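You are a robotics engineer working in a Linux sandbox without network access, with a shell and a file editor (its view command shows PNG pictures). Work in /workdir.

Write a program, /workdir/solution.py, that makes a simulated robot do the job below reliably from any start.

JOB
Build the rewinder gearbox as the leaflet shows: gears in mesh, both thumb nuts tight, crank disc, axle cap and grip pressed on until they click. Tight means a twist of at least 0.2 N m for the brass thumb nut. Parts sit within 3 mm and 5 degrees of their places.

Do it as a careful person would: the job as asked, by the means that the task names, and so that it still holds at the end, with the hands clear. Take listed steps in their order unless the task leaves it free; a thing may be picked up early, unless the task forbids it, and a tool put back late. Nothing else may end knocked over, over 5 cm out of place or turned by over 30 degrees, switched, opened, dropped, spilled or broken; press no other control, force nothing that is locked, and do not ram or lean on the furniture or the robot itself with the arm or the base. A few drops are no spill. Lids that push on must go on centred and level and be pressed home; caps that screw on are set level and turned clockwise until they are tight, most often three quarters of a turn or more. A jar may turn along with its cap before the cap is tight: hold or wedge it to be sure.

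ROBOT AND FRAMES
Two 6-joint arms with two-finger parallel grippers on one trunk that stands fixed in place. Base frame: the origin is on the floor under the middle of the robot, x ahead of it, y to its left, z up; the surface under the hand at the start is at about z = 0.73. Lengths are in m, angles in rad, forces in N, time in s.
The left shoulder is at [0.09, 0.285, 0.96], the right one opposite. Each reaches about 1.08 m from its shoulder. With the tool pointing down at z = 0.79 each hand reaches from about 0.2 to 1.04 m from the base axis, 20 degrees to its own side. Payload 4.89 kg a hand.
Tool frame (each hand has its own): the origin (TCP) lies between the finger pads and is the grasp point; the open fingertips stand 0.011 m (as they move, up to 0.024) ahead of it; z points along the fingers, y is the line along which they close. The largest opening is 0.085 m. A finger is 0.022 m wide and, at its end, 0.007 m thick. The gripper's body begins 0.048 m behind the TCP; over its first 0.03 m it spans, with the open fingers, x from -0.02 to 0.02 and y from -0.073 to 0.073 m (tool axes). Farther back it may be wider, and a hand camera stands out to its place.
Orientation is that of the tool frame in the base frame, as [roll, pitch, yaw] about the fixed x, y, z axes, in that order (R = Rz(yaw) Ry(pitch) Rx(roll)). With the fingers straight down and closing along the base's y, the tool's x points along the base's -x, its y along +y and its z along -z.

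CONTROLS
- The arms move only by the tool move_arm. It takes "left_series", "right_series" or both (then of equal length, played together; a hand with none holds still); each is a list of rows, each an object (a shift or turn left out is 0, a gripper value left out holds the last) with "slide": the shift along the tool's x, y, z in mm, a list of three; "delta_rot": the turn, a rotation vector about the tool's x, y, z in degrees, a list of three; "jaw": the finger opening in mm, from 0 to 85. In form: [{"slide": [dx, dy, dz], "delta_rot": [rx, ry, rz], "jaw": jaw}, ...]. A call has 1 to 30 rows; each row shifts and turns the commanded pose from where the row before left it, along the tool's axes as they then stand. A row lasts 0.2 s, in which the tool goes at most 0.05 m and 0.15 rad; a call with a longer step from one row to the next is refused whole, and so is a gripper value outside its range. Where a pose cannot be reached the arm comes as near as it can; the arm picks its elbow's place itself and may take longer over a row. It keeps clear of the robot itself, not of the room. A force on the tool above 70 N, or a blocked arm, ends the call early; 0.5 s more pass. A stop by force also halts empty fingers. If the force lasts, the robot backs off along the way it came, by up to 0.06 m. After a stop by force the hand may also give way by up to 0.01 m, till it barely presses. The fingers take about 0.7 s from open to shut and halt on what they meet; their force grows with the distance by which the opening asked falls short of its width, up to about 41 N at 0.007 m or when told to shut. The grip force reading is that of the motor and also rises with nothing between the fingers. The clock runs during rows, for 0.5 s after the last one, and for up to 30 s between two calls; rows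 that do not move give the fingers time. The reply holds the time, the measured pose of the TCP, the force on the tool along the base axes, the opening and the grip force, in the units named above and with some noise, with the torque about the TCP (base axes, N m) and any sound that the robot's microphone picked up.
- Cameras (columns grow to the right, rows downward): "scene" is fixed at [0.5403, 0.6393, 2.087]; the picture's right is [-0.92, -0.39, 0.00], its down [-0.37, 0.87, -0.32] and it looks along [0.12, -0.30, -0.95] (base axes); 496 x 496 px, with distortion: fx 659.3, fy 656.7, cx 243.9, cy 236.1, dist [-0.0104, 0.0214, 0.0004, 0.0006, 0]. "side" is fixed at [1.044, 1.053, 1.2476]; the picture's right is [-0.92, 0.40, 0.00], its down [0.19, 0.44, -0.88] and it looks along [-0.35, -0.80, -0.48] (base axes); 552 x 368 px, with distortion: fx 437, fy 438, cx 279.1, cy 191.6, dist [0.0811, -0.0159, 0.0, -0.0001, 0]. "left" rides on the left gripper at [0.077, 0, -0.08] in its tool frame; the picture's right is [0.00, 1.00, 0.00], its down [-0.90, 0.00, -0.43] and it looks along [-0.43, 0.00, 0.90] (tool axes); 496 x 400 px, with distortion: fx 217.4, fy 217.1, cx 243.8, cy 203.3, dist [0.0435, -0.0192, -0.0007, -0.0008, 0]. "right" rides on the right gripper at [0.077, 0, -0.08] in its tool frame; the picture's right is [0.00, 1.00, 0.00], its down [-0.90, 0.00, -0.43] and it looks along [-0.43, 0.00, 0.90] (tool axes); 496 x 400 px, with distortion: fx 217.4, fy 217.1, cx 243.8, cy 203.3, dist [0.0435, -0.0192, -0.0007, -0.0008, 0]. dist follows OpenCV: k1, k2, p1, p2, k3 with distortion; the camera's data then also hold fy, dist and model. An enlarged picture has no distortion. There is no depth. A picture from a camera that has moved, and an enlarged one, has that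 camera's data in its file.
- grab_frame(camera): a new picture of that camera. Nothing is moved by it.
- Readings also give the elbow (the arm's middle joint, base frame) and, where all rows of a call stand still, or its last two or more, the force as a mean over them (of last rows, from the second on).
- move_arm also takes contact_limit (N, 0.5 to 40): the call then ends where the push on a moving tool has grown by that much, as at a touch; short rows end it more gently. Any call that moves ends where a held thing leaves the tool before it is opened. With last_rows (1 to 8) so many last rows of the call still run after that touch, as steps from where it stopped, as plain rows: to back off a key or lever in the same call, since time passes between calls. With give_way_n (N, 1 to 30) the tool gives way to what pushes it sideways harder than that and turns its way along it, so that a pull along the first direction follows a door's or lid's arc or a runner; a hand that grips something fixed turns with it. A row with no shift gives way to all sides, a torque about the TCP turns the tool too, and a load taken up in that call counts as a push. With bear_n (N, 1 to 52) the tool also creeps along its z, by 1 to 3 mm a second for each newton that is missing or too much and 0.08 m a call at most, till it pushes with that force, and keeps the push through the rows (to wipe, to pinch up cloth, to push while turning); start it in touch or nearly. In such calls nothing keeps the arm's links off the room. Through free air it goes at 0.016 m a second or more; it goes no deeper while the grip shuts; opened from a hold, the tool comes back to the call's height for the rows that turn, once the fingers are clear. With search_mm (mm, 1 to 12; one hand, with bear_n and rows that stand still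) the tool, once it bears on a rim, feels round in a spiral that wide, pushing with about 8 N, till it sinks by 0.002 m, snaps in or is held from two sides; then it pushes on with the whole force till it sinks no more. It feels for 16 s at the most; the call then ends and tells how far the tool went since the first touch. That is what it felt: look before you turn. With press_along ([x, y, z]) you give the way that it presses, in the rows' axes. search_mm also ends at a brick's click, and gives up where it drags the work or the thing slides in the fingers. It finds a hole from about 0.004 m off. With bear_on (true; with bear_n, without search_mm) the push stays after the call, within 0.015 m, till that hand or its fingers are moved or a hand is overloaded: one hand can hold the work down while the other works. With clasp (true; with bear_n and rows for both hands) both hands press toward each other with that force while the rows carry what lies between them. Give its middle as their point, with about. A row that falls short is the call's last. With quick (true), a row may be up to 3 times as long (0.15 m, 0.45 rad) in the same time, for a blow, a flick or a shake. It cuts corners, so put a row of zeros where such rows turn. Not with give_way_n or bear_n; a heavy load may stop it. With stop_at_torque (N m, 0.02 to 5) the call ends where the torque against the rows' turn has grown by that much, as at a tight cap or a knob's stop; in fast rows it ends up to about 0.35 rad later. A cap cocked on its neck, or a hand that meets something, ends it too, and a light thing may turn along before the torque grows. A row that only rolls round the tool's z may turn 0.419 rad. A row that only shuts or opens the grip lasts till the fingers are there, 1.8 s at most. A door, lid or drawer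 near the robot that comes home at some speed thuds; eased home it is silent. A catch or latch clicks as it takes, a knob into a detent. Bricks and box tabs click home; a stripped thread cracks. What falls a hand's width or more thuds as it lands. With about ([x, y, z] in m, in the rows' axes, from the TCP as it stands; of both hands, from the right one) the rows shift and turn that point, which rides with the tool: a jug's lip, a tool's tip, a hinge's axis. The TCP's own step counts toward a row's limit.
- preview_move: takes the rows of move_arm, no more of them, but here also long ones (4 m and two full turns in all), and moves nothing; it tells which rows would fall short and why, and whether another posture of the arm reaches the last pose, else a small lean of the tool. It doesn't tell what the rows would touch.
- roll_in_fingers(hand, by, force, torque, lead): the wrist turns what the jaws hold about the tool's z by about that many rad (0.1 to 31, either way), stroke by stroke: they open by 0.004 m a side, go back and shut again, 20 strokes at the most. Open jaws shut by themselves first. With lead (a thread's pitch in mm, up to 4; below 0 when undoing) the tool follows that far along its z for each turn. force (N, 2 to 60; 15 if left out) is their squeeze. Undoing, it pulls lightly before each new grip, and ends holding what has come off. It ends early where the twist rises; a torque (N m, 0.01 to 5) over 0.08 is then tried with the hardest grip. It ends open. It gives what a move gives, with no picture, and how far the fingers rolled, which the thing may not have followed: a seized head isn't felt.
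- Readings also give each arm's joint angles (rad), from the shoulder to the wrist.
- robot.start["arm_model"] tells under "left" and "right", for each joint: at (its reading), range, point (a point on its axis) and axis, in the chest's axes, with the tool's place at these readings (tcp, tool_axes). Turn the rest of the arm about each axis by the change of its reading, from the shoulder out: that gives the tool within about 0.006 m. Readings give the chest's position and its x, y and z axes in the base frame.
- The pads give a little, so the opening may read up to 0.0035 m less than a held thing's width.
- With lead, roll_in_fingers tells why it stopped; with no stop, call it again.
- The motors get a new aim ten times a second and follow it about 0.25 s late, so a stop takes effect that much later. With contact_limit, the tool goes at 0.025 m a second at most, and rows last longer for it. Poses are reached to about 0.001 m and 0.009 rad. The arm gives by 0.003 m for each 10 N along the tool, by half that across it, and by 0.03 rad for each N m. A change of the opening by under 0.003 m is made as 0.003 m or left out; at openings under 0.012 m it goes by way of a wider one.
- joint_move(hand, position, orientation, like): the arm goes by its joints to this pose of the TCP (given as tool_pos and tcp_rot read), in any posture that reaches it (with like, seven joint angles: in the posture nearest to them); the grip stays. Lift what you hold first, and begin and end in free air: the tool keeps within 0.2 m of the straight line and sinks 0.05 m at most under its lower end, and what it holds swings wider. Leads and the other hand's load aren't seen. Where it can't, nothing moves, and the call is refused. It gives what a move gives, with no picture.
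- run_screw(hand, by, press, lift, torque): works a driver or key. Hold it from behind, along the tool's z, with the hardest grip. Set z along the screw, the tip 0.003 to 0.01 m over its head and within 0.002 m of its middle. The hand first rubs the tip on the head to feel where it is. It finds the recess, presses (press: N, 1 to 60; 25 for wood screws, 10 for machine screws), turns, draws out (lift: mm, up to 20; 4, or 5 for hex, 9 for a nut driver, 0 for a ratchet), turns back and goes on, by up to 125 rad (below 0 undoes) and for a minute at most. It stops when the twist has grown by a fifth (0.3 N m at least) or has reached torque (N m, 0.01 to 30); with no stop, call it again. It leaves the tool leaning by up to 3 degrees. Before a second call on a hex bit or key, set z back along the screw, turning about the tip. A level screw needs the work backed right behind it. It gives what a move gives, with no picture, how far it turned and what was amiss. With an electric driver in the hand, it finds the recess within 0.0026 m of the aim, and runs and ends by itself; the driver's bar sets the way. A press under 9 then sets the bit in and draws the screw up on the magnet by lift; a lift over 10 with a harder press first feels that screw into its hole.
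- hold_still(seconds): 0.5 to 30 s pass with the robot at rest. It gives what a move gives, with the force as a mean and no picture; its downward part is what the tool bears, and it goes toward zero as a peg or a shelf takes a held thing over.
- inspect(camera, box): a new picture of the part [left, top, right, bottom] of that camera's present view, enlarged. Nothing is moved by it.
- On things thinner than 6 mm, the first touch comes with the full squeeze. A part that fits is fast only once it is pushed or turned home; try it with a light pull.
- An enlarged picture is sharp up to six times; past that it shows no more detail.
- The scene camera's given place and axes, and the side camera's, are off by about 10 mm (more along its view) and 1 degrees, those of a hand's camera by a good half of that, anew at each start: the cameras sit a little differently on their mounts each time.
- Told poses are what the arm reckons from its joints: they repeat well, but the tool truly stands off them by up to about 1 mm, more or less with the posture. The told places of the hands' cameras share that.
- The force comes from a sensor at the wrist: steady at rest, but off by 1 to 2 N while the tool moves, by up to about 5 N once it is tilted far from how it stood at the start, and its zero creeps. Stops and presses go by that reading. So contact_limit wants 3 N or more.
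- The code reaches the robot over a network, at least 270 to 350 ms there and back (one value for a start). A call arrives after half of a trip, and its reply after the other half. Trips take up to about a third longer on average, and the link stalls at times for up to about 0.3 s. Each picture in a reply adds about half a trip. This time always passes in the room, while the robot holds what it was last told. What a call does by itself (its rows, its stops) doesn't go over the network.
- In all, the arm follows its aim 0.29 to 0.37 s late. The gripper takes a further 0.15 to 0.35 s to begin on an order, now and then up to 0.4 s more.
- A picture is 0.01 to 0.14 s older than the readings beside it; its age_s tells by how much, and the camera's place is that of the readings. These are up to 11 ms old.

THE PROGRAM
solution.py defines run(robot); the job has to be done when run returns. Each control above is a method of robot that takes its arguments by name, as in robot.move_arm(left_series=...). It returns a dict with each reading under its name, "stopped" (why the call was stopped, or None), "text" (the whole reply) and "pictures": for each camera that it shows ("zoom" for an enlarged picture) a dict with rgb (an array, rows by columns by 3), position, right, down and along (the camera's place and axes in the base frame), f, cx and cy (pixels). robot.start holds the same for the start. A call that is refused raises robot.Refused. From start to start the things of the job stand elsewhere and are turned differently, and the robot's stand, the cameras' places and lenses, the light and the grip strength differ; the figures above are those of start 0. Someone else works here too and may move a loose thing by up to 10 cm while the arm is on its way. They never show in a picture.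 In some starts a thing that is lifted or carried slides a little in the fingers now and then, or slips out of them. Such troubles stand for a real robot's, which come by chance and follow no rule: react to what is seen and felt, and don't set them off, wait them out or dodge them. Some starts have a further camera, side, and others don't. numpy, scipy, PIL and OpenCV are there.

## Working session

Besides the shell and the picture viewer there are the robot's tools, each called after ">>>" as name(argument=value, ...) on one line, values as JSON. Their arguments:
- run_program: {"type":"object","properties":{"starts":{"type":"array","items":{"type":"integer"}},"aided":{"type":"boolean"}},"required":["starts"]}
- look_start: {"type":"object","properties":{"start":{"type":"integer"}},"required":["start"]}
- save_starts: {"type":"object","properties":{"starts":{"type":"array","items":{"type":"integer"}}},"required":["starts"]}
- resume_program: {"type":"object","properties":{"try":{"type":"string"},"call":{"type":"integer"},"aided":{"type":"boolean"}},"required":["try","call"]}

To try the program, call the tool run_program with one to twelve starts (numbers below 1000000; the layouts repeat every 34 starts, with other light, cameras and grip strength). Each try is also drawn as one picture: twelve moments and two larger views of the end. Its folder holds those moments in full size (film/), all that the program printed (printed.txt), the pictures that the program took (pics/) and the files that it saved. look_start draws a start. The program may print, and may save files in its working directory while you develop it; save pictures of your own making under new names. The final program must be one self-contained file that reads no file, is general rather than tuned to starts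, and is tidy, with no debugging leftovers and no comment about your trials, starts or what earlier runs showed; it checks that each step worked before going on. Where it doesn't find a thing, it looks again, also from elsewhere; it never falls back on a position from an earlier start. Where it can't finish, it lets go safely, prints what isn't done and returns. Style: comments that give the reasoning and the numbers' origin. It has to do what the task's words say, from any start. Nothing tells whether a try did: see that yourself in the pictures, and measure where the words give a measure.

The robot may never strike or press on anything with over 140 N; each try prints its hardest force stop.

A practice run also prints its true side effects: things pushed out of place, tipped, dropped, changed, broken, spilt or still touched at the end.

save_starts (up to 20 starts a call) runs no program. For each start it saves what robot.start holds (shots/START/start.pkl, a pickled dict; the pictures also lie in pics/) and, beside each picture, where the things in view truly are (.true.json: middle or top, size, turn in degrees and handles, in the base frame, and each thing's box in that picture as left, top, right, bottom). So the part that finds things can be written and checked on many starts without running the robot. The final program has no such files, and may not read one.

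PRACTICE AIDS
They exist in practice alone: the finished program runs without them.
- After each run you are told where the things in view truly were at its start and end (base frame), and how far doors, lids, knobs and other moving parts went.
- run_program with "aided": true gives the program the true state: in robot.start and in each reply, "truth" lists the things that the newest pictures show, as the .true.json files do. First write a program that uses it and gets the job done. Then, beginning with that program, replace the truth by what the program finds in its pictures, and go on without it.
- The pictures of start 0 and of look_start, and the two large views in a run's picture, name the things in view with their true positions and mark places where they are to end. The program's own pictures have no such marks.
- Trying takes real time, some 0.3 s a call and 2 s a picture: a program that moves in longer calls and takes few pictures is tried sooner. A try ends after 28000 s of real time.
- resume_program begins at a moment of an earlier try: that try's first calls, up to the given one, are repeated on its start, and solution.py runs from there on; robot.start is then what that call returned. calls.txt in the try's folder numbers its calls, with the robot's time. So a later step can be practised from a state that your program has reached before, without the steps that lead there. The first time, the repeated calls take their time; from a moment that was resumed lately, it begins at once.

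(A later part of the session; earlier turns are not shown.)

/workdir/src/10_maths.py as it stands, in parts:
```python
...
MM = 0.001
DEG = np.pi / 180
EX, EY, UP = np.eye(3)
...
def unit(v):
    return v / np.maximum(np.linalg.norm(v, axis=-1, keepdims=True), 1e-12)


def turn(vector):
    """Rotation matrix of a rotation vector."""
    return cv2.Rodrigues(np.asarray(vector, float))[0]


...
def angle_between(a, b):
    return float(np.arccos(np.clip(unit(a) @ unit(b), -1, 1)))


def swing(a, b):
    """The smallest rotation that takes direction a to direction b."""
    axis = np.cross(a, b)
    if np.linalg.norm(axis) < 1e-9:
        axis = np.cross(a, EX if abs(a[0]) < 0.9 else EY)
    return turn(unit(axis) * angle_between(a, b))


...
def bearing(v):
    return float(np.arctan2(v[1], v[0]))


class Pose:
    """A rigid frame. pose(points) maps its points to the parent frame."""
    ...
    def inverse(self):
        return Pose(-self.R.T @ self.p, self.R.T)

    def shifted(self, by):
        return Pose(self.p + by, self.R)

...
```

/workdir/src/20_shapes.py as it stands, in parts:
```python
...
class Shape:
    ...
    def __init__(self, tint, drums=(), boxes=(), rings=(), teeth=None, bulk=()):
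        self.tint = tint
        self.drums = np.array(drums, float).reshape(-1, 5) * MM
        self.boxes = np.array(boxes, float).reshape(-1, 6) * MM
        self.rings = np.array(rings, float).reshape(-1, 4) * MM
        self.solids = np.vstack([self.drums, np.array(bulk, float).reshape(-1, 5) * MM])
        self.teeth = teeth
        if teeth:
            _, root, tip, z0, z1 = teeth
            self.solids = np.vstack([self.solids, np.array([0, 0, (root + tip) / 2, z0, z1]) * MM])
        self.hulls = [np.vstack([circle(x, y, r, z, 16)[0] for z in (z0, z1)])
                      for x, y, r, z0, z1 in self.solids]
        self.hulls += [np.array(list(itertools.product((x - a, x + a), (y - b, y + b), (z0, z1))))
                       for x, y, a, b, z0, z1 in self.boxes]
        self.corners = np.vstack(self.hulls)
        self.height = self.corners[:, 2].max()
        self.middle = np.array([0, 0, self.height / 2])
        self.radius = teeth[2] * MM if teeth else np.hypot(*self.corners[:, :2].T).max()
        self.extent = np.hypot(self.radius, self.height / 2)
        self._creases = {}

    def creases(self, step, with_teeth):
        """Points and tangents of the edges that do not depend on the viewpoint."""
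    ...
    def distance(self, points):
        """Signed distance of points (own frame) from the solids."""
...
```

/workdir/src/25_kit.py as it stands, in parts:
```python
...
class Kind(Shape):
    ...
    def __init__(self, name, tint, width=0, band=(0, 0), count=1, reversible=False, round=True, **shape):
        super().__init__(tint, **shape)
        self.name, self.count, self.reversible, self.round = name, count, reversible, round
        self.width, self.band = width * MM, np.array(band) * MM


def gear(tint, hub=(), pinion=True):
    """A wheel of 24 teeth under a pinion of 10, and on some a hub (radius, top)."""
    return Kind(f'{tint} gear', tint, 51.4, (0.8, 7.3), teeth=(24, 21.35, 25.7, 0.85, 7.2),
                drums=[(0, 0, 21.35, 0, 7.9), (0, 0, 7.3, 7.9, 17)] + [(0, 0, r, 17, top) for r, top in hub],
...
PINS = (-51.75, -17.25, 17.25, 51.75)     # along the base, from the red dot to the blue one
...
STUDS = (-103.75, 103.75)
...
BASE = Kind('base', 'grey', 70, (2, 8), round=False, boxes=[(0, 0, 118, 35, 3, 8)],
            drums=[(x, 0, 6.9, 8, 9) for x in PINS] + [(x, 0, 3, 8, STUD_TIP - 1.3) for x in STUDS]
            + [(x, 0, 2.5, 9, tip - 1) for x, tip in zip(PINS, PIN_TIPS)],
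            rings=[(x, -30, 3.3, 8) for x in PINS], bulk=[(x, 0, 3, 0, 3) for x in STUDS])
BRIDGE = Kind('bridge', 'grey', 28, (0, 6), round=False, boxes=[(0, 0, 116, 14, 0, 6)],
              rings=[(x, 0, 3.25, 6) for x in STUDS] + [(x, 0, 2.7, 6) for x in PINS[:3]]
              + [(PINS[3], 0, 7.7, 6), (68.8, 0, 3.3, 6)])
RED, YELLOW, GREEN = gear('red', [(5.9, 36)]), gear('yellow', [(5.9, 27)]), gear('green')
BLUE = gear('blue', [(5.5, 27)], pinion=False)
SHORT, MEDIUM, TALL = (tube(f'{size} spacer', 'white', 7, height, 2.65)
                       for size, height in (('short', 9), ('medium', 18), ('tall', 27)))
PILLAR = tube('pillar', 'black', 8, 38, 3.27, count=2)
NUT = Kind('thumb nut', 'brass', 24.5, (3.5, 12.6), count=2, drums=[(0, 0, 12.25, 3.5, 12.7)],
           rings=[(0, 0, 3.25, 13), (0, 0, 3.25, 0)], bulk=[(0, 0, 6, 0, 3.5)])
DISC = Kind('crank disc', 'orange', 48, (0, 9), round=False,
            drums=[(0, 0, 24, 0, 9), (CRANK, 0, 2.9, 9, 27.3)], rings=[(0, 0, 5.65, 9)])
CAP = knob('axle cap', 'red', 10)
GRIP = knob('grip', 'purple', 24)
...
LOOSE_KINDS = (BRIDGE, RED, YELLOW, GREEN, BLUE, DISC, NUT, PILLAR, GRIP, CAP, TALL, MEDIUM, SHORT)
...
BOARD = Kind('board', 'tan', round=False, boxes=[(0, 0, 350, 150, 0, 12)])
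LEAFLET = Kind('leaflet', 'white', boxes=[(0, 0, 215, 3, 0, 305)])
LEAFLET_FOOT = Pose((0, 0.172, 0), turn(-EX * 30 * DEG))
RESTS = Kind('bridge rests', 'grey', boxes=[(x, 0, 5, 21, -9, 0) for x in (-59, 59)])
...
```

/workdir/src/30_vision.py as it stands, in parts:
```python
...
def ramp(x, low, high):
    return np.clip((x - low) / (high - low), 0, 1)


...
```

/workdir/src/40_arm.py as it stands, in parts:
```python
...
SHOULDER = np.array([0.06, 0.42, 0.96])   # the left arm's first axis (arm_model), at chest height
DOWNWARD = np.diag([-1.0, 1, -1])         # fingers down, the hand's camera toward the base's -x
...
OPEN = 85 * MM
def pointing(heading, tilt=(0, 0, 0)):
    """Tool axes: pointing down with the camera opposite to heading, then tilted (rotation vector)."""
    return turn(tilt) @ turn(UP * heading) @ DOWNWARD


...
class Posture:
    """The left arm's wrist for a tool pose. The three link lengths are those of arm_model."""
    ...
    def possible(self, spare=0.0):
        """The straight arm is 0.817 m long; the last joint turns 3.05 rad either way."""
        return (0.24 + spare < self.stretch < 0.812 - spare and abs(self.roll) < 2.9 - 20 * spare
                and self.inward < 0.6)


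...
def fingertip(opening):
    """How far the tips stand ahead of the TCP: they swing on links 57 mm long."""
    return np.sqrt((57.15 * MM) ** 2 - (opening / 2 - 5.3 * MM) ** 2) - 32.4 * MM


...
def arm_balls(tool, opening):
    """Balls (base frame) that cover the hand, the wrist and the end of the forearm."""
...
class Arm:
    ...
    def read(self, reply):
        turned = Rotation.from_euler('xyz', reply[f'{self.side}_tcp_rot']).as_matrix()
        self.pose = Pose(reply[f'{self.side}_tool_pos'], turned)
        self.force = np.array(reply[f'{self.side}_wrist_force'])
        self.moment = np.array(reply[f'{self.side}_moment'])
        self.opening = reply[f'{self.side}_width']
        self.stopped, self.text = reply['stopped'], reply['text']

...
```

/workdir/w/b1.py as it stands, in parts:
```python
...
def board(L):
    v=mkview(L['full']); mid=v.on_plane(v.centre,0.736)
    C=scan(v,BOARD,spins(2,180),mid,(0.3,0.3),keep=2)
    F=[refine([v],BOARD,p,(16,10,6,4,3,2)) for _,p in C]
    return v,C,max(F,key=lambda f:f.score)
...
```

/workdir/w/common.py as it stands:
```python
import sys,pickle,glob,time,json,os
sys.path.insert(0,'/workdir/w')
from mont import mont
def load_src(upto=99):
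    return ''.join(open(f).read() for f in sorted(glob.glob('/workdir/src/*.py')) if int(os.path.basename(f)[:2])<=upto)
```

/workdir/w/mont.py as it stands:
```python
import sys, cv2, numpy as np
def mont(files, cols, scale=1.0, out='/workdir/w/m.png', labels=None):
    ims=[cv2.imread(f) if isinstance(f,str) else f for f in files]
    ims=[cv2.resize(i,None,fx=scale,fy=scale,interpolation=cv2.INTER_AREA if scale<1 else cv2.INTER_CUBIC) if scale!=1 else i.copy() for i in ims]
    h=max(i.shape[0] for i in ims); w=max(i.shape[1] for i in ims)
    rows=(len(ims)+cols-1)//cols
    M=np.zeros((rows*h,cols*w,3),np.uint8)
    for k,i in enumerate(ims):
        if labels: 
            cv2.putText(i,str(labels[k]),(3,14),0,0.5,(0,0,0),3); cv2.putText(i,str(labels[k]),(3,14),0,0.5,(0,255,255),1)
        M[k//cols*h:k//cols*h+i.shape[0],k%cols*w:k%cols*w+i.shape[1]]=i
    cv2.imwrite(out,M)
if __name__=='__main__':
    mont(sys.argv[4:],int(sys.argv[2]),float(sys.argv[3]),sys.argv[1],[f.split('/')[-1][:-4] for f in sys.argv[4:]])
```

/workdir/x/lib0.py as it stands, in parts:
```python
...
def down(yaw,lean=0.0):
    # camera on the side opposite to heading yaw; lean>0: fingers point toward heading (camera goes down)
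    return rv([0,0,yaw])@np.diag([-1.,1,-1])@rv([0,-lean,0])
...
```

```bash
cd /workdir; cat > src/50_bench.py <<'E'


# ---------------------------------------------------------------------------
# The bench: where everything is, and how much room that leaves the hand
# ---------------------------------------------------------------------------

class Thing:
    """A part at a pose. It is sure once it has been seen from close by."""

    def __init__(self, kind, pose, sure=True):
        self.kind, self.pose, self.sure = kind, pose, sure

    @property
    def middle(self):
        return self.pose(self.kind.middle)

    @property
    def margin(self):
        """The room to leave: close views are good to 0.5 mm, the scene camera's to about 6 mm."""
        return (1.2 if self.sure else 12 if self.kind is LEAFLET else 6) * MM

    @property
    def tilt(self):
        return angle_between(self.pose.axis, UP)


class Bench:
    def __init__(self, board, base):
        self.board, self.base = Thing(BOARD, board), Thing(BASE, base)
        self.rests = []
        self.loose = []
        self.mounted = []

    @property
    def table(self):
        return self.board.pose.p[2]

    @property
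    def top(self):
        return self.table + BOARD.height

    def things(self):
        leaflet = Thing(LEAFLET, self.board.pose @ LEAFLET_FOOT, sure=False)
        return [self.board, leaflet, self.base, *self.rests, *self.mounted, *self.loose]

    def near(self, point, distance):
        return [t for t in self.things() if t.kind.distance(t.pose.local(point)) < distance]

    def base_is_at(self, pose):
        change = pose @ self.base.pose.inverse()
        for thing in [self.base, *self.mounted]:
            thing.pose = change @ thing.pose

    def gaps(self, centres, radii=0.0, skip=(), floor=True, enough=20 * MM):
        """The room that each ball has beyond the things' margins, up to enough."""
        radii = np.broadcast_to(radii, centres.shape[:-1])
        gaps = np.full(radii.shape, enough)
        if floor:
            gaps = np.minimum(gaps, centres[..., 2] - radii - self.table - self.board.margin)
        for thing in self.things():
            if thing in skip or (thing is self.board and not floor):
                continue
            local = thing.pose.local(centres)
            reach = (radii + enough + thing.margin)[..., None]
            near = ((local > thing.kind.low - reach) & (local < thing.kind.high + reach)).all(axis=-1)
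            if near.any():
                gaps[near] = np.minimum(gaps[near], thing.kind.distance(local[near]) - radii[near] - thing.margin)
        return gaps

    def room(self, tool, opening, **how):
        return self.gaps(*arm_balls(tool, opening), **how).min()

    def free_spots(self, skip=()):
        """Places on the board, the best first: roomy, near the base, and in reach from straight above."""
        x, y = np.meshgrid(np.arange(-310, 311, 20), np.arange(-115, 86, 20))
        spots = self.board.pose(np.c_[x.ravel() * MM, y.ravel() * MM, np.full(x.size, BOARD.height)])
        out = np.linalg.norm((spots - SHOULDER)[:, :2], axis=1)
        spots = spots[(out > 0.42) & (out < 0.86)]
        room = self.gaps(spots + UP * 8 * MM, skip=skip, floor=False, enough=70 * MM)
        worth = room - 0.05 * np.linalg.norm(spots - self.base.middle, axis=1)
        return spots[np.argsort(-worth)]


# ---------------------------------------------------------------------------
# Planning: how to take a part, and where to set it down
# ---------------------------------------------------------------------------

BACK_OFF = 40 * MM                    # the last stretch to a part runs along the fingers
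LEANS = (-56 * DEG, 36 * DEG)         # beyond these the hand's body, or its camera, meets the table


def backed(tool, distance):
    return tool.shifted(-distance * tool.axis)


def leaning(heading, lean):
    """Tool axes, turned about the closing line; a positive lean lowers the hand's camera."""
    return pointing(heading) @ turn(-EY * lean)


def finger_ends(opening, width):
    """The corners of the fingers' ends at this opening, as far ahead as they get on closing to width."""
    gap, tip = opening / 2, fingertip(width)
    ends = [(x * MM, side * (gap + y * MM), tip) for x in (-11, -4, 4, 11) for y in (0, 7) for side in (-1, 1)]
    backs = [(x * MM, side * (gap + 13.5 * MM), tip - 5 * MM) for x in (-8, 8) for side in (-1, 1)]
    return np.array(ends + backs)


class Grasp:
    """A tool pose on a part. lean is the tool's lean for setting the part down again."""

    def __init__(self, tool, width, lean, cost):
        self.tool, self.width, self.lean, self.cost = tool, width, lean, cost
        self.opening = min(width + 12 * MM, OPEN)


def grasp_turns(thing, straight):
    """Tool axes, with the part's width between the pads, for all ways to take it from above."""
    kind, axis = thing.kind, thing.pose.axis
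    first = thing.pose.R[:, 1] if thing.tilt < 3 * DEG or kind.tint == 'grey' else unit(np.cross(axis, UP))
    leans = [0] if straight else np.arange(-180, 180, 7.5) * DEG
    ways = [(turn(axis * spin * DEG) @ first, -axis, kind.width)
            for spin in range(0, 360, 180 if kind.tint == 'grey' else 15)]
    if not straight and abs(axis[2]) < 0.4 and kind.height > kind.width / 2:
        # A tube that lies along the board's edge leaves room for a finger only at its ends.
        ways += [(side * axis, unit(axis * axis[2] - UP), kind.height) for side in (-1, 1)]
    for (closing, along, width), lean in itertools.product(ways, leans):
        z = turn(closing * lean) @ along
        if angle_between(z, -UP) <= -LEANS[0] and abs(closing[2]) < 0.55:
            yield np.c_[np.cross(closing, z), closing, z], width


def landing(thing, axis):
    """For a part whose axis lies so in the tool: (tool lean, longest fall, cost) to set it down.

    The hand can turn a part by about 90 degrees between taking it and setting it down. So
    one that lies is stood up in one go, and one that is upside down is first laid on its side.
    """
    if abs(axis[1]) > 0.7:
        return 0.0, 5 * MM, 70
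    if thing.kind.reversible and axis[2] > 0:
        axis = -axis
    wanted = np.arctan2(-axis[0], -axis[2])
    lean = np.clip(wanted, *LEANS)
    if abs(wanted - lean) <= thing.kind.steadiness + 2 * DEG:
        return lean, MM + thing.kind.steadiness / DEG * MM / 4, abs(wanted - lean) / (4 * DEG)
    wanted -= np.sign(wanted) * np.pi / 2
    lean = np.clip(wanted, *LEANS)
    return lean, 6 * MM, (30 if thing.tilt > 110 * DEG else 60) + abs(wanted - lean) / DEG


def grasps(bench, thing, straight):
    """Grasps that the fingertips have room for, the best first. A straight one is along the part's axis."""
    kind = thing.kind
    anchor = thing.pose((0, 0, kind.band.mean()))
    band = thing.pose(np.outer(np.linspace(*kind.band, 9), UP)) - anchor
    aside, depth = (a.ravel() * MM for a in np.meshgrid([0] if straight else [0, -3, 3, -6, 6],
                                                        np.arange(-12, 14, 0.5 if straight else 1)))
    found = []
    for R, width in grasp_turns(thing, straight):
        tip = fingertip(width)
        places = np.c_[aside, 0 * aside, tip - depth]        # of the anchor, in the tool's frame
        tool = Pose(anchor - R @ (0, 0, tip), R)
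        if not (Posture(tool).possible(0.003) and Posture(backed(tool, BACK_OFF)).possible(0.003)):
            continue
        # The hold is the length of the line of touch that lies well within the pads (22 mm wide).
        touch = places[:, None] + band @ R
        inside = np.minimum(11 * MM - np.abs(touch[..., 0]), tip - touch[..., 2])
        hold = ramp(inside, 0, 4 * MM).mean(axis=1) * (np.ptp(kind.band) if width == kind.width else 6 * MM)
        lean, longest, cost = (0.0, np.inf, 0.0) if straight else landing(thing, thing.pose.axis @ R)
        ends = finger_ends(min(width + 12 * MM, OPEN), width)
        up = leaning(0, lean)[2]
        fall = ((thing.pose(kind.corners) - anchor) @ R @ up).min() + places @ up - (ends @ up).min() + MM
        fall = np.maximum(fall, 0) * (not straight)
        costs = cost + (fall - 0.8 * np.minimum(hold, 14 * MM) + 0.15 * np.abs(aside) + 0.03 * depth) / MM
        able = np.nonzero((hold > 2.2 * MM) & (fall <= longest))[0]
        able = able[bench.gaps(anchor + (ends - places[able, None]) @ R.T, skip=[thing]).min(axis=1) >= 0]
        if len(able):
            k = able[costs[able].argmin()]
            tool = Pose(anchor - R @ places[k], R)
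            effort = (angle_between(tool.axis, -UP) + abs(lean)) / (12 * DEG) + 0.3 * Posture(tool).roll ** 2
            found.append(Grasp(tool, width, lean, costs[k] + effort))
    return sorted(found, key=lambda grasp: grasp.cost)


def approach_room(bench, thing, grasp):
    """The room beside other things on the way in, or less than 0 where the hand would touch anything."""
    stations = [backed(grasp.tool, d * MM) for d in (0, 8, 16, 28, 40)]
    if bench.room(grasp.tool, grasp.width, skip=[thing]) < -0.2 * MM:
        return -1
    if any(bench.room(tool, grasp.opening) < -0.2 * MM for tool in stations):
        return -1
    return min(bench.room(tool, grasp.opening, skip=[thing], floor=False) for tool in stations[:3])


def plan_grasp(bench, thing, straight, onward, whim):
    """The best grasp, or None. onward(grasp) is the cost of what follows it, or None if that can't be done.

    whim() adds a little chance, so that a grasp that has failed is not simply repeated.
    """
    good = []
    for grasp in grasps(bench, thing, straight):
        if len(good) >= 12 or (good and grasp.cost > good[0][1].cost + 12):
            break
        room = approach_room(bench, thing, grasp)
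        further = onward(grasp) if room >= 0 else None
        if further is not None:
            good.append((grasp.cost + further + 0.6 * max(8 - room / MM, 0) + whim(), grasp))
    return min(good, key=lambda g: g[0])[1] if good else None


def plan_set_down(bench, kind, held, width, lean, skip=()):
    """A tool pose at which the held part, or else a fingertip, just meets a free place on the board."""
    opening = min(width + 12 * MM, OPEN)
    for spot, room in itertools.product(bench.free_spots(skip)[:60:2], (8 * MM,)):
        outward = Posture(Pose(spot, DOWNWARD)).azimuth
        for turned in np.array([90, -90, 60, -60, 120, -120, 30, -30, 0, 150, -150]) * DEG:
            R = leaning(outward + (turned if abs(lean) > 10 * DEG else turned - np.pi / 2), lean)
            lowest = min((held(kind.corners) @ R[2]).min(), (finger_ends(opening, width) @ R[2]).min() - MM)
            tool = Pose(spot - R @ held(kind.middle) * (1, 1, 0) - UP * lowest, R)
            stations = [tool, backed(tool, BACK_OFF), tool.shifted(UP * BACK_OFF)]
            if (all(Posture(s).possible(0.01) for s in stations) and bench.room(tool, opening, skip=skip) > -MM
                    and all(bench.room(s, opening, skip=skip, floor=False) > room for s in stations)):
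                return tool
    return None


class Seat:
    """Where a part belongs: on the pin at x along the base, with its foot and that pin's tip at these heights."""

    def __init__(self, kind, x, foot, tip):
        self.kind = kind
        self.place = Pose(np.array([x, 0, foot]) * MM)
        self.rise = (tip - foot) * MM
        self.carrier = None       # the part that bears the pin, if that is not the base

    def pose(self, bench):
        return (self.carrier or bench.base).pose @ self.place


def plan_seating(bench, seat, held, width):
    """(cost, the part's pose in its seat, the height at which to let go) for the best turn of the hand."""
    pose, opening, options = seat.pose(bench), min(width + 8 * MM, OPEN), []
    held = Pose(held.p, swing(held.axis, -UP) @ held.R)
    start = bearing(bench.base.pose.R[:, 1]) - bearing((pose.R @ held.R.T)[:, 1])
    for spin in start + np.arange(0, 360, 15) * DEG if seat.kind.round else [0.0]:
        turned = pose.turned(turn(UP * spin), pose.p)
        tool = turned @ held.inverse()
        if not all(Posture(tool.shifted(UP * z)).possible(0.004) for z in (0, seat.rise + 25 * MM)):
            continue
        # The camera sees most of the base when the fingers close across it.
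        across = abs(tool.R[:, 1] @ bench.base.pose.R[:, 1])
        options.append((8 * (1 - across) + 0.3 * Posture(tool).roll ** 2, turned, tool))
    found = None
    for cost, turned, tool in sorted(options, key=lambda o: o[0]):
        if found and cost > found[0]:
            break
        height = None
        for lift in np.arange(np.ceil(seat.rise / MM / 2) * 2, -1, -2) * MM:
            if min(bench.room(tool.shifted(UP * lift), w) for w in (width, opening)) < 0:
                break
            height = lift
        # To be let go, the part must be well on its pin.
        if height is not None and height <= max(seat.rise - 12 * MM, 0):
            if not found or cost + 0.3 * height / MM < found[0]:
                found = (cost + 0.3 * height / MM, turned, height)
    return found
E
python3 - <<'E'
s=open('/workdir/src/20_shapes.py').read()
s=s.replace("""        self.height = self.corners[:, 2].max()
""","""        self.low, self.high = self.corners.min(axis=0) - 2.5 * MM, self.corners.max(axis=0) + 2.5 * MM
        self.height = self.corners[:, 2].max()
""")
open('/workdir/src/20_shapes.py','w').write(s)
s=open('/workdir/src/25_kit.py').read()
s=s.replace("""        self.width, self.band = width * MM, np.array(band) * MM
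""","""        self.width, self.band = width * MM, np.array(band) * MM
        # The lean from which it safely falls back on its foot: 30 degrees short of tipping.
        foot = np.hypot(*self.corners[self.corners[:, 2] < MM, :2].T).max(initial=0)
        self.steadiness = max(np.arctan2(foot, min(self.height / 2, self.band.mean() + 4 * MM)) - 30 * DEG, 0)
        self.skin = np.vstack([self.corners, self.creases(6 * MM, False)[0]])
""")
open('/workdir/src/25_kit.py','w').write(s)
E
cat > w/c1.py <<'E'
from common import *
exec(load_src(50))
KI=[BASE,RED,SHORT,YELLOW,MEDIUM,GREEN,TALL,BLUE,PILLAR,PILLAR,BRIDGE,NUT,NUT,DISC,CAP,GRIP]
def world(s):
    T=json.load(open(f'shots/{s}/pics/000_scene.true.json'))['things']
    br=np.array(T[10]['centre']); Rb=turn(UP*-135*DEG); board=Pose(np.r_[br[:2],0.73]+Rb@[-0.01,0.095,0],Rb)
    th=[]
    for k,t in zip(KI,T):
        c=np.array(t['centre']); R=turn(UP*t['yaw']*DEG)
        if t['tilt']==90: R=R@turn(EY*np.pi/2)
        elif t['tilt']==180: R=R@turn(EY*np.pi)
        elif t['tilt']>2:
            l=board.local(c); e=np.abs(l[:2])-[.35,.15]; j=int(e.argmax()); d=board.R[:,j]*np.sign(l[j]); R=turn(np.cross(UP,d)*t['tilt']*DEG)
        p=Pose(c-R@k.middle,R)
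        if t['tilt'] in(0,90,180) and k is not BRIDGE:
            lo=p(k.corners)[:,2].min(); p=p.shifted(UP*((0.742 if lo>0.736 else 0.73)-lo))
        th.append(Thing(k,p))
    b=Bench(board,th[0].pose); b.loose=th[1:]; b.rests=[Thing(RESTS,th[10].pose)]
    return b
SE=[Seat(RED,PINS[0],9,55),Seat(SHORT,PINS[1],9,55),Seat(YELLOW,PINS[1],18,55),Seat(MEDIUM,PINS[2],9,55),Seat(GREEN,PINS[2],27,55),Seat(TALL,PINS[3],9,70),Seat(BLUE,PINS[3],36,70),Seat(PILLAR,STUDS[0],8,62),Seat(PILLAR,STUDS[1],8,62),Seat(BRIDGE,0,46,70),Seat(NUT,STUDS[0],52,62),Seat(NUT,STUDS[1],52,62),Seat(DISC,PINS[3],54,70),Seat(CAP,PINS[3],63,70),Seat(GRIP,PINS[3]+17.5,63,82)]
if __name__=='__main__':
  print({k.name:round(k.steadiness/DEG) for k in LOOSE_KINDS})
  for s in [int(a) for a in sys.argv[1:]] or range(34):
    b=world(s); out=[]; t0=time.time()
    for th,se in zip(list(b.loose),SE):
        k=th.kind; o=''
        for it in range(4):
            if k.reversible and th.pose.axis[2]<-0.1: th.pose=th.pose.turned(turn(th.pose.R[:,0]*np.pi),th.middle)
            res={}
            def on(g):
                res[g]=plan_seating(b,se,g.tool.inverse()@th.pose,g.width); return res[g] and res[g][0]
            g=plan_grasp(b,th,True,on,lambda:0) if th.tilt<3*DEG else None
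            if g: o+='' if res[g][2]==0 else '^%d'%(res[g][2]/MM); break
            def on(g):
                res[g]=plan_set_down(b,k,g.tool.inverse()@th.pose,g.width,g.lean,[th]); return res[g] and 0
            g=plan_grasp(b,th,False,on,lambda:0)
            if not g: o+='FAIL'; break
            th.pose=res[g]@g.tool.inverse()@th.pose
            o+='(%d/%d>%d)'%(angle_between(g.tool.axis,-UP)/DEG,g.lean/DEG,th.tilt/DEG)
            if k.reversible and th.pose.axis[2]<-0.1: th.pose=th.pose.turned(turn(th.pose.R[:,0]*np.pi),th.middle)
            a=UP if th.tilt<50*DEG else unit(th.pose.axis*[1,1,0]); th.pose=th.pose.turned(swing(th.pose.axis,a),th.middle); th.pose=th.pose.shifted(UP*(0.742-th.pose(k.corners)[:,2].min()))
        else: o+='LOOP'
        b.loose.remove(th); b.mounted.append(Thing(k,se.pose(b)))
        if o and (o[0]!='^' or s==0): out.append(k.name.split()[-(k in(DISC,CAP,NUT))]+o)
    print(s,'%.0fs'%(time.time()-t0),' '.join(out),flush=True)
E
timeout 560 python3 w/c1.py
```

```text
{'bridge': 59, 'red gear': 41, 'yellow gear': 41, 'green gear': 41, 'blue gear': 41, 'crank disc': 40, 'thumb nut': 13, 'pillar': 0, 'grip': 0, 'axle cap': 15, 'tall spacer': 0, 'medium spacer': 8, 'short spacer': 27}
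0 45s short^8 medium^16 green(7/7>0) tall^16 blue(16/0>0) grip(37/-52>0)
1 44s red(14/14>0)(0/0>0)(0/0>0)(0/0>0)LOOP short(0/0>0)(0/0>0)(0/0>0)(0/0>0)LOOP yellowFAIL greenFAIL pillar(14/14>0)(0/0>0)(0/0>0)(0/0>0)LOOP pillar(22/22>0) bridge(0/0>0)FAIL nut(0/0>0)(0/0>0)(0/0>0)(0/0>0)LOOP grip(0/0>90)(0/0>90)(0/0>90)(0/0>90)LOOP
2 43s red(14/14>0) yellow(7/7>0) pillar(14/0>90)(37/-52>180) grip(0/0>90)(0/0>90)(0/0>90)(0/0>90)LOOP
3 44s red(36/36>16) green(14/14>0) blue(19/0>0) cap(22/-56>11) grip(0/0>90)(0/0>90)(0/0>90)(0/0>90)LOOP
4 43s red(14/14>0) medium(0/0>90)(52/36>178)^16 green(7/7>0) cap(0/0>0) gripFAIL
5 40s redFAIL medium(29/-56>3)^16 green(7/7>0) nut(7/-15>0) gripFAIL
6 41s grip(52/36>1)
7 45s red(14/29>0) grip(37/-52>0)
8 35s shortFAIL green(7/7>0) grip(0/0>90)(0/0>90)(0/0>90)(0/0>90)LOOP
9 47s red(14/14>0) yellow(22/22>0) green(5/29>0) blue(14/0>0) pillar(0/0>0)(0/0>0)(0/0>0)(0/0>0)LOOP nut(0/0>0)(0/0>0)(0/0>0)(0/0>0)LOOP grip(0/0>90)(0/0>90)(0/0>90)(0/0>90)LOOP
10 42s red(14/15>0) green(14/14>0) blue(14/0>0) disc(14/0>0) grip(0/0>90)(37/-52>0)
11 40s red(15/29>0) medium(0/0>90)(29/-56>176)^16 green(7/7>0) grip(0/0>90)(0/0>90)(0/0>90)(0/0>90)LOOP
12 39s redFAIL green(14/15>0) grip(37/-52>0)
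```

```bash
cd /workdir && wc -l src/*.py x/*.py w/*.py && cat src/10_maths.py src/20_shapes.py src/25_kit.py
```

```text
   83 src/10_maths.py
  126 src/20_shapes.py
   76 src/25_kit.py
  286 src/30_vision.py
  130 src/35_finding.py
  169 src/40_arm.py
  267 src/50_bench.py
   44 x/e1.py
   21 x/e2.py
   59 x/lib0.py
   17 w/a1.py
   18 w/a2.py
    9 w/a3.py
   36 w/a4.py
   37 w/a5.py
   32 w/a6.py
   43 w/a7.py
   19 w/b1.py
   24 w/b2.py
   26 w/b3.py
   45 w/c1.py
    5 w/common.py
    4 w/mk.py
   14 w/mont.py
   10 w/tab.py
   15 w/viz.py
 1615 total
import functools
import itertools

import cv2
import numpy as np
from scipy.optimize import least_squares
from scipy.spatial.transform import Rotation

MM = 0.001
DEG = np.pi / 180
EX, EY, UP = np.eye(3)


# ---------------------------------------------------------------------------
# Geometry
# ---------------------------------------------------------------------------

def unit(v):
    return v / np.maximum(np.linalg.norm(v, axis=-1, keepdims=True), 1e-12)


def turn(vector):
    """Rotation matrix of a rotation vector."""
    return cv2.Rodrigues(np.asarray(vector, float))[0]


def turn_vector(matrix):
    return Rotation.from_matrix(matrix).as_rotvec()


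def angle_between(a, b):
    return float(np.arccos(np.clip(unit(a) @ unit(b), -1, 1)))


def swing(a, b):
    """The smallest rotation that takes direction a to direction b."""
    axis = np.cross(a, b)
    if np.linalg.norm(axis) < 1e-9:
        axis = np.cross(a, EX if abs(a[0]) < 0.9 else EY)
    return turn(unit(axis) * angle_between(a, b))


def wrap(angle):
    return (angle + np.pi) % (2 * np.pi) - np.pi


def level(angle):
    """Horizontal unit vector with this bearing."""
    return np.array([np.cos(angle), np.sin(angle), 0.0])


def bearing(v):
    return float(np.arctan2(v[1], v[0]))


class Pose:
    """A rigid frame. pose(points) maps its points to the parent frame."""

    def __init__(self, p=(0, 0, 0), R=np.eye(3)):
        self.p = np.array(p, float)
        self.R = np.array(R, float)

    def __call__(self, points):
        return np.asarray(points) @ self.R.T + self.p

    def __matmul__(self, other):
        return Pose(self(other.p), self.R @ other.R)

    def local(self, points):
        return (np.asarray(points) - self.p) @ self.R

    def inverse(self):
        return Pose(-self.R.T @ self.p, self.R.T)

    def shifted(self, by):
        return Pose(self.p + by, self.R)

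    def turned(self, rotation, about):
        return Pose(about + rotation @ (self.p - about), rotation @ self.R)

    @property
    def axis(self):
        return self.R[:, 2]


# ---------------------------------------------------------------------------
# Shapes: what the cameras look for and what the hand must keep clear of
# ---------------------------------------------------------------------------

class Shape:
    """A part made of upright drums and boxes, with the edges that show on it.

    All arguments are in mm, in the part's own frame (z = 0 at its foot).
    drums: (x, y, radius, z0, z1)      solids whose rims and sides are edges
    boxes: (x, y, half x, half y, z0, z1)
    rings: (x, y, radius, z)           further circles: bores and painted dots
    teeth: (count, root radius, tip radius, z0, z1) of a gear's wheel
    bulk:  drums that hide things but have no clean edges (pinions, domes)
    """

    def __init__(self, tint, drums=(), boxes=(), rings=(), teeth=None, bulk=()):
        self.tint = tint
        self.drums = np.array(drums, float).reshape(-1, 5) * MM
        self.boxes = np.array(boxes, float).reshape(-1, 6) * MM
        self.rings = np.array(rings, float).reshape(-1, 4) * MM
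        self.solids = np.vstack([self.drums, np.array(bulk, float).reshape(-1, 5) * MM])
        self.teeth = teeth
        if teeth:
            _, root, tip, z0, z1 = teeth
            self.solids = np.vstack([self.solids, np.array([0, 0, (root + tip) / 2, z0, z1]) * MM])
        self.hulls = [np.vstack([circle(x, y, r, z, 16)[0] for z in (z0, z1)])
                      for x, y, r, z0, z1 in self.solids]
        self.hulls += [np.array(list(itertools.product((x - a, x + a), (y - b, y + b), (z0, z1))))
                       for x, y, a, b, z0, z1 in self.boxes]
        self.corners = np.vstack(self.hulls)
        self.low, self.high = self.corners.min(axis=0) - 2.5 * MM, self.corners.max(axis=0) + 2.5 * MM
        self.height = self.corners[:, 2].max()
        self.middle = np.array([0, 0, self.height / 2])
        self.radius = teeth[2] * MM if teeth else np.hypot(*self.corners[:, :2].T).max()
        self.extent = np.hypot(self.radius, self.height / 2)
        self._creases = {}

    def creases(self, step, with_teeth):
        """Points and tangents of the edges that do not depend on the viewpoint."""
        if (step, with_teeth) not in self._creases:
            rims = [(x, y, r, z) for x, y, r, z0, z1 in self.drums for z in (z0, z1)]
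            found = [circle(x, y, r, z, max(12, int(2 * np.pi * r / step)))
                     for x, y, r, z in [*rims, *self.rings]]
            for x, y, a, b, z0, z1 in self.boxes:
                loop = [(x - a, y - b), (x + a, y - b), (x + a, y + b), (x - a, y + b)]
                for (c, d), z in itertools.product(zip(loop, loop[1:] + loop[:1]), (z0, z1)):
                    found.append(line((*c, z), (*d, z), step))
            if self.teeth and with_teeth:
                found += tooth_edges(*self.teeth)
            self._creases[step, with_teeth] = [np.vstack(a) for a in zip(*found)]
        return self._creases[step, with_teeth]

    def edges(self, eye, step, with_teeth=True):
        """Points and tangents of the edges that can be seen from eye."""
        found = [self.creases(step, with_teeth)]
        for x, y, r, z0, z1 in self.drums:
            away = np.hypot(eye[0] - x, eye[1] - y)
            if away > 1.3 * r:
                for side in (-1, 1):
                    at = r * level(bearing(eye - (x, y, 0)) + side * np.arccos(r / away))
                    found.append(line(at + (x, y, z0), at + (x, y, z1), step))
        points, tangents = (np.vstack(a) for a in zip(*found))
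        seen = ~self.hides(points, eye, -0.06 * MM)
        return points[seen], tangents[seen]

    def hides(self, points, eye, margin):
        """Which points have a solid, grown by margin, between them and eye."""
        ray = eye - points
        ray[np.abs(ray) < 1e-9] = 1e-9

        def slab(k, low, high):
            a = (low - margin - points[:, k, None]) / ray[:, k, None]
            b = (high + margin - points[:, k, None]) / ray[:, k, None]
            return np.minimum(a, b), np.maximum(a, b)

        def cut(*spans):
            enter = np.max([s[0] for s in spans], axis=0)
            leave = np.min([s[1] for s in spans], axis=0)
            return ((enter < leave) & (leave > 0) & (enter < 1)).any(axis=1)

        x, y, r, z0, z1 = self.solids.T
        dx, dy = points[:, :1] - x, points[:, 1:2] - y
        square = (ray[:, :2] ** 2).sum(axis=1, keepdims=True)
        nearest = -(dx * ray[:, :1] + dy * ray[:, 1:2]) / square
        half = np.sqrt(np.maximum(nearest ** 2 - (dx ** 2 + dy ** 2 - (r + margin) ** 2) / square, 0))
        hidden = cut((nearest - half, nearest + half), slab(2, z0, z1))
        x, y, a, b, z0, z1 = self.boxes.T
        return hidden | cut(slab(0, x - a, x + a), slab(1, y - b, y + b), slab(2, z0, z1))

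    def distance(self, points):
        """Signed distance of points (own frame) from the solids."""
        px, py, pz = (points[..., k, None] for k in range(3))
        x, y, r, z0, z1 = self.solids.T
        if self.teeth:
            r = np.append(r[:-1], self.radius)
        gaps = [[np.hypot(px - x, py - y) - r, np.maximum(z0 - pz, pz - z1)]]
        x, y, a, b, z0, z1 = self.boxes.T
        gaps.append([np.abs(px - x) - a, np.abs(py - y) - b, np.maximum(z0 - pz, pz - z1)])
        each = [np.linalg.norm(np.maximum(g, 0), axis=0) + np.minimum(np.max(g, axis=0), 0) for g in gaps]
        return np.concatenate(each, axis=-1).min(axis=-1)


def circle(x, y, r, z, count):
    a = np.arange(count) * 2 * np.pi / count
    return (np.c_[x + r * np.cos(a), y + r * np.sin(a), np.full(count, z)],
            np.c_[-np.sin(a), np.cos(a), np.zeros(count)])


def line(start, end, step):
    start, end = np.array(start, float), np.array(end, float)
    count = max(1, round(np.linalg.norm(end - start) / step))
    share = (np.arange(count)[:, None] + 0.5) / count
    return start + share * (end - start), np.tile(unit(end - start), (count, 1))


def tooth_edges(count, root, tip, z0, z1):
    """Flanks of a wheel's teeth on its two faces, and the root circle between them."""
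    outline = [((root + 0.5, 1.3), (root + 2.0, 1.3)), ((tip - 2.0, 1.15), (tip - 0.3, 0.45))]
    found = []
    for k, z in itertools.product(range(count), (z0, z1)):
        spin = turn(UP * 2 * np.pi * k / count) * MM
        for ((r0, w0), (r1, w1)), side in itertools.product(outline, (-1, 1)):
            found.append(line(spin @ (r0, side * w0, z), spin @ (r1, side * w1, z), 2 * MM))
    return found


# ---------------------------------------------------------------------------
# The kit. Sizes (mm) were measured in enlarged pictures of the hand's camera.
# ---------------------------------------------------------------------------

class Kind(Shape):
    """A sort of part: its shape, how many there are, and where the pads may take it.

    width is its size between the pads, band the heights between which it has that
    size. A reversible part is the same either way up; a round one has no front.
    """

    def __init__(self, name, tint, width=0, band=(0, 0), count=1, reversible=False, round=True, **shape):
        super().__init__(tint, **shape)
        self.name, self.count, self.reversible, self.round = name, count, reversible, round
        self.width, self.band = width * MM, np.array(band) * MM
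        # The lean from which it safely falls back on its foot: 30 degrees short of tipping.
        foot = np.hypot(*self.corners[self.corners[:, 2] < MM, :2].T).max(initial=0)
        self.steadiness = max(np.arctan2(foot, min(self.height / 2, self.band.mean() + 4 * MM)) - 30 * DEG, 0)
        self.skin = np.vstack([self.corners, self.creases(6 * MM, False)[0]])


def gear(tint, hub=(), pinion=True):
    """A wheel of 24 teeth under a pinion of 10, and on some a hub (radius, top)."""
    return Kind(f'{tint} gear', tint, 51.4, (0.8, 7.3), teeth=(24, 21.35, 25.7, 0.85, 7.2),
                drums=[(0, 0, 21.35, 0, 7.9), (0, 0, 7.3, 7.9, 17)] + [(0, 0, r, 17, top) for r, top in hub],
                rings=[(0, 0, 2.68, hub[0][1] if hub else 17)], bulk=[(0, 0, 10, 8, 15.5)] * pinion)


def tube(name, tint, radius, height, bore, count=1):
    return Kind(name, tint, 2 * radius, (0, height), count, reversible=True,
                drums=[(0, 0, radius, 0, height)], rings=[(0, 0, bore, 0), (0, 0, bore, height)])


def knob(name, tint, shoulder):
    """A tube that a dome of 3 mm closes at the top."""
    return Kind(name, tint, 13, (0, shoulder), drums=[(0, 0, 6.5, 0, shoulder)], rings=[(0, 0, 2.7, 0)],
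                bulk=[(0, 0, 5, shoulder, shoulder + 1.5), (0, 0, 3, shoulder, shoulder + 3)])


PINS = (-51.75, -17.25, 17.25, 51.75)     # along the base, from the red dot to the blue one
PIN_TIPS = (55, 55, 55, 70)
STUDS = (-103.75, 103.75)
STUD_TIP = 62
CRANK = 17.5                              # the crank pin's distance from the disc's middle
DOT_TINTS = ('red', 'yellow', 'green', 'blue')

BASE = Kind('base', 'grey', 70, (2, 8), round=False, boxes=[(0, 0, 118, 35, 3, 8)],
            drums=[(x, 0, 6.9, 8, 9) for x in PINS] + [(x, 0, 3, 8, STUD_TIP - 1.3) for x in STUDS]
            + [(x, 0, 2.5, 9, tip - 1) for x, tip in zip(PINS, PIN_TIPS)],
            rings=[(x, -30, 3.3, 8) for x in PINS], bulk=[(x, 0, 3, 0, 3) for x in STUDS])
BRIDGE = Kind('bridge', 'grey', 28, (0, 6), round=False, boxes=[(0, 0, 116, 14, 0, 6)],
              rings=[(x, 0, 3.25, 6) for x in STUDS] + [(x, 0, 2.7, 6) for x in PINS[:3]]
              + [(PINS[3], 0, 7.7, 6), (68.8, 0, 3.3, 6)])
RED, YELLOW, GREEN = gear('red', [(5.9, 36)]), gear('yellow', [(5.9, 27)]), gear('green')
BLUE = gear('blue', [(5.5, 27)], pinion=False)
SHORT, MEDIUM, TALL = (tube(f'{size} spacer', 'white', 7, height, 2.65)
                       for size, height in (('short', 9), ('medium', 18), ('tall', 27)))
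PILLAR = tube('pillar', 'black', 8, 38, 3.27, count=2)
NUT = Kind('thumb nut', 'brass', 24.5, (3.5, 12.6), count=2, drums=[(0, 0, 12.25, 3.5, 12.7)],
           rings=[(0, 0, 3.25, 13), (0, 0, 3.25, 0)], bulk=[(0, 0, 6, 0, 3.5)])
DISC = Kind('crank disc', 'orange', 48, (0, 9), round=False,
            drums=[(0, 0, 24, 0, 9), (CRANK, 0, 2.9, 9, 27.3)], rings=[(0, 0, 5.65, 9)])
CAP = knob('axle cap', 'red', 10)
GRIP = knob('grip', 'purple', 24)
# Large parts come first, so that a small one is not looked for on top of them.
LOOSE_KINDS = (BRIDGE, RED, YELLOW, GREEN, BLUE, DISC, NUT, PILLAR, GRIP, CAP, TALL, MEDIUM, SHORT)

# The work place: a board 12 mm thick, the leaflet that leans away behind it, and the two
# rests that hold the bridge 9 mm over the board. The leaflet's frame is in the board's.
BOARD = Kind('board', 'tan', round=False, boxes=[(0, 0, 350, 150, 0, 12)])
LEAFLET = Kind('leaflet', 'white', boxes=[(0, 0, 215, 3, 0, 305)])
LEAFLET_FOOT = Pose((0, 0.172, 0), turn(-EX * 30 * DEG))
RESTS = Kind('bridge rests', 'grey', boxes=[(x, 0, 5, 21, -9, 0) for x in (-59, 59)])
TABLE_HEIGHT = 0.73
```

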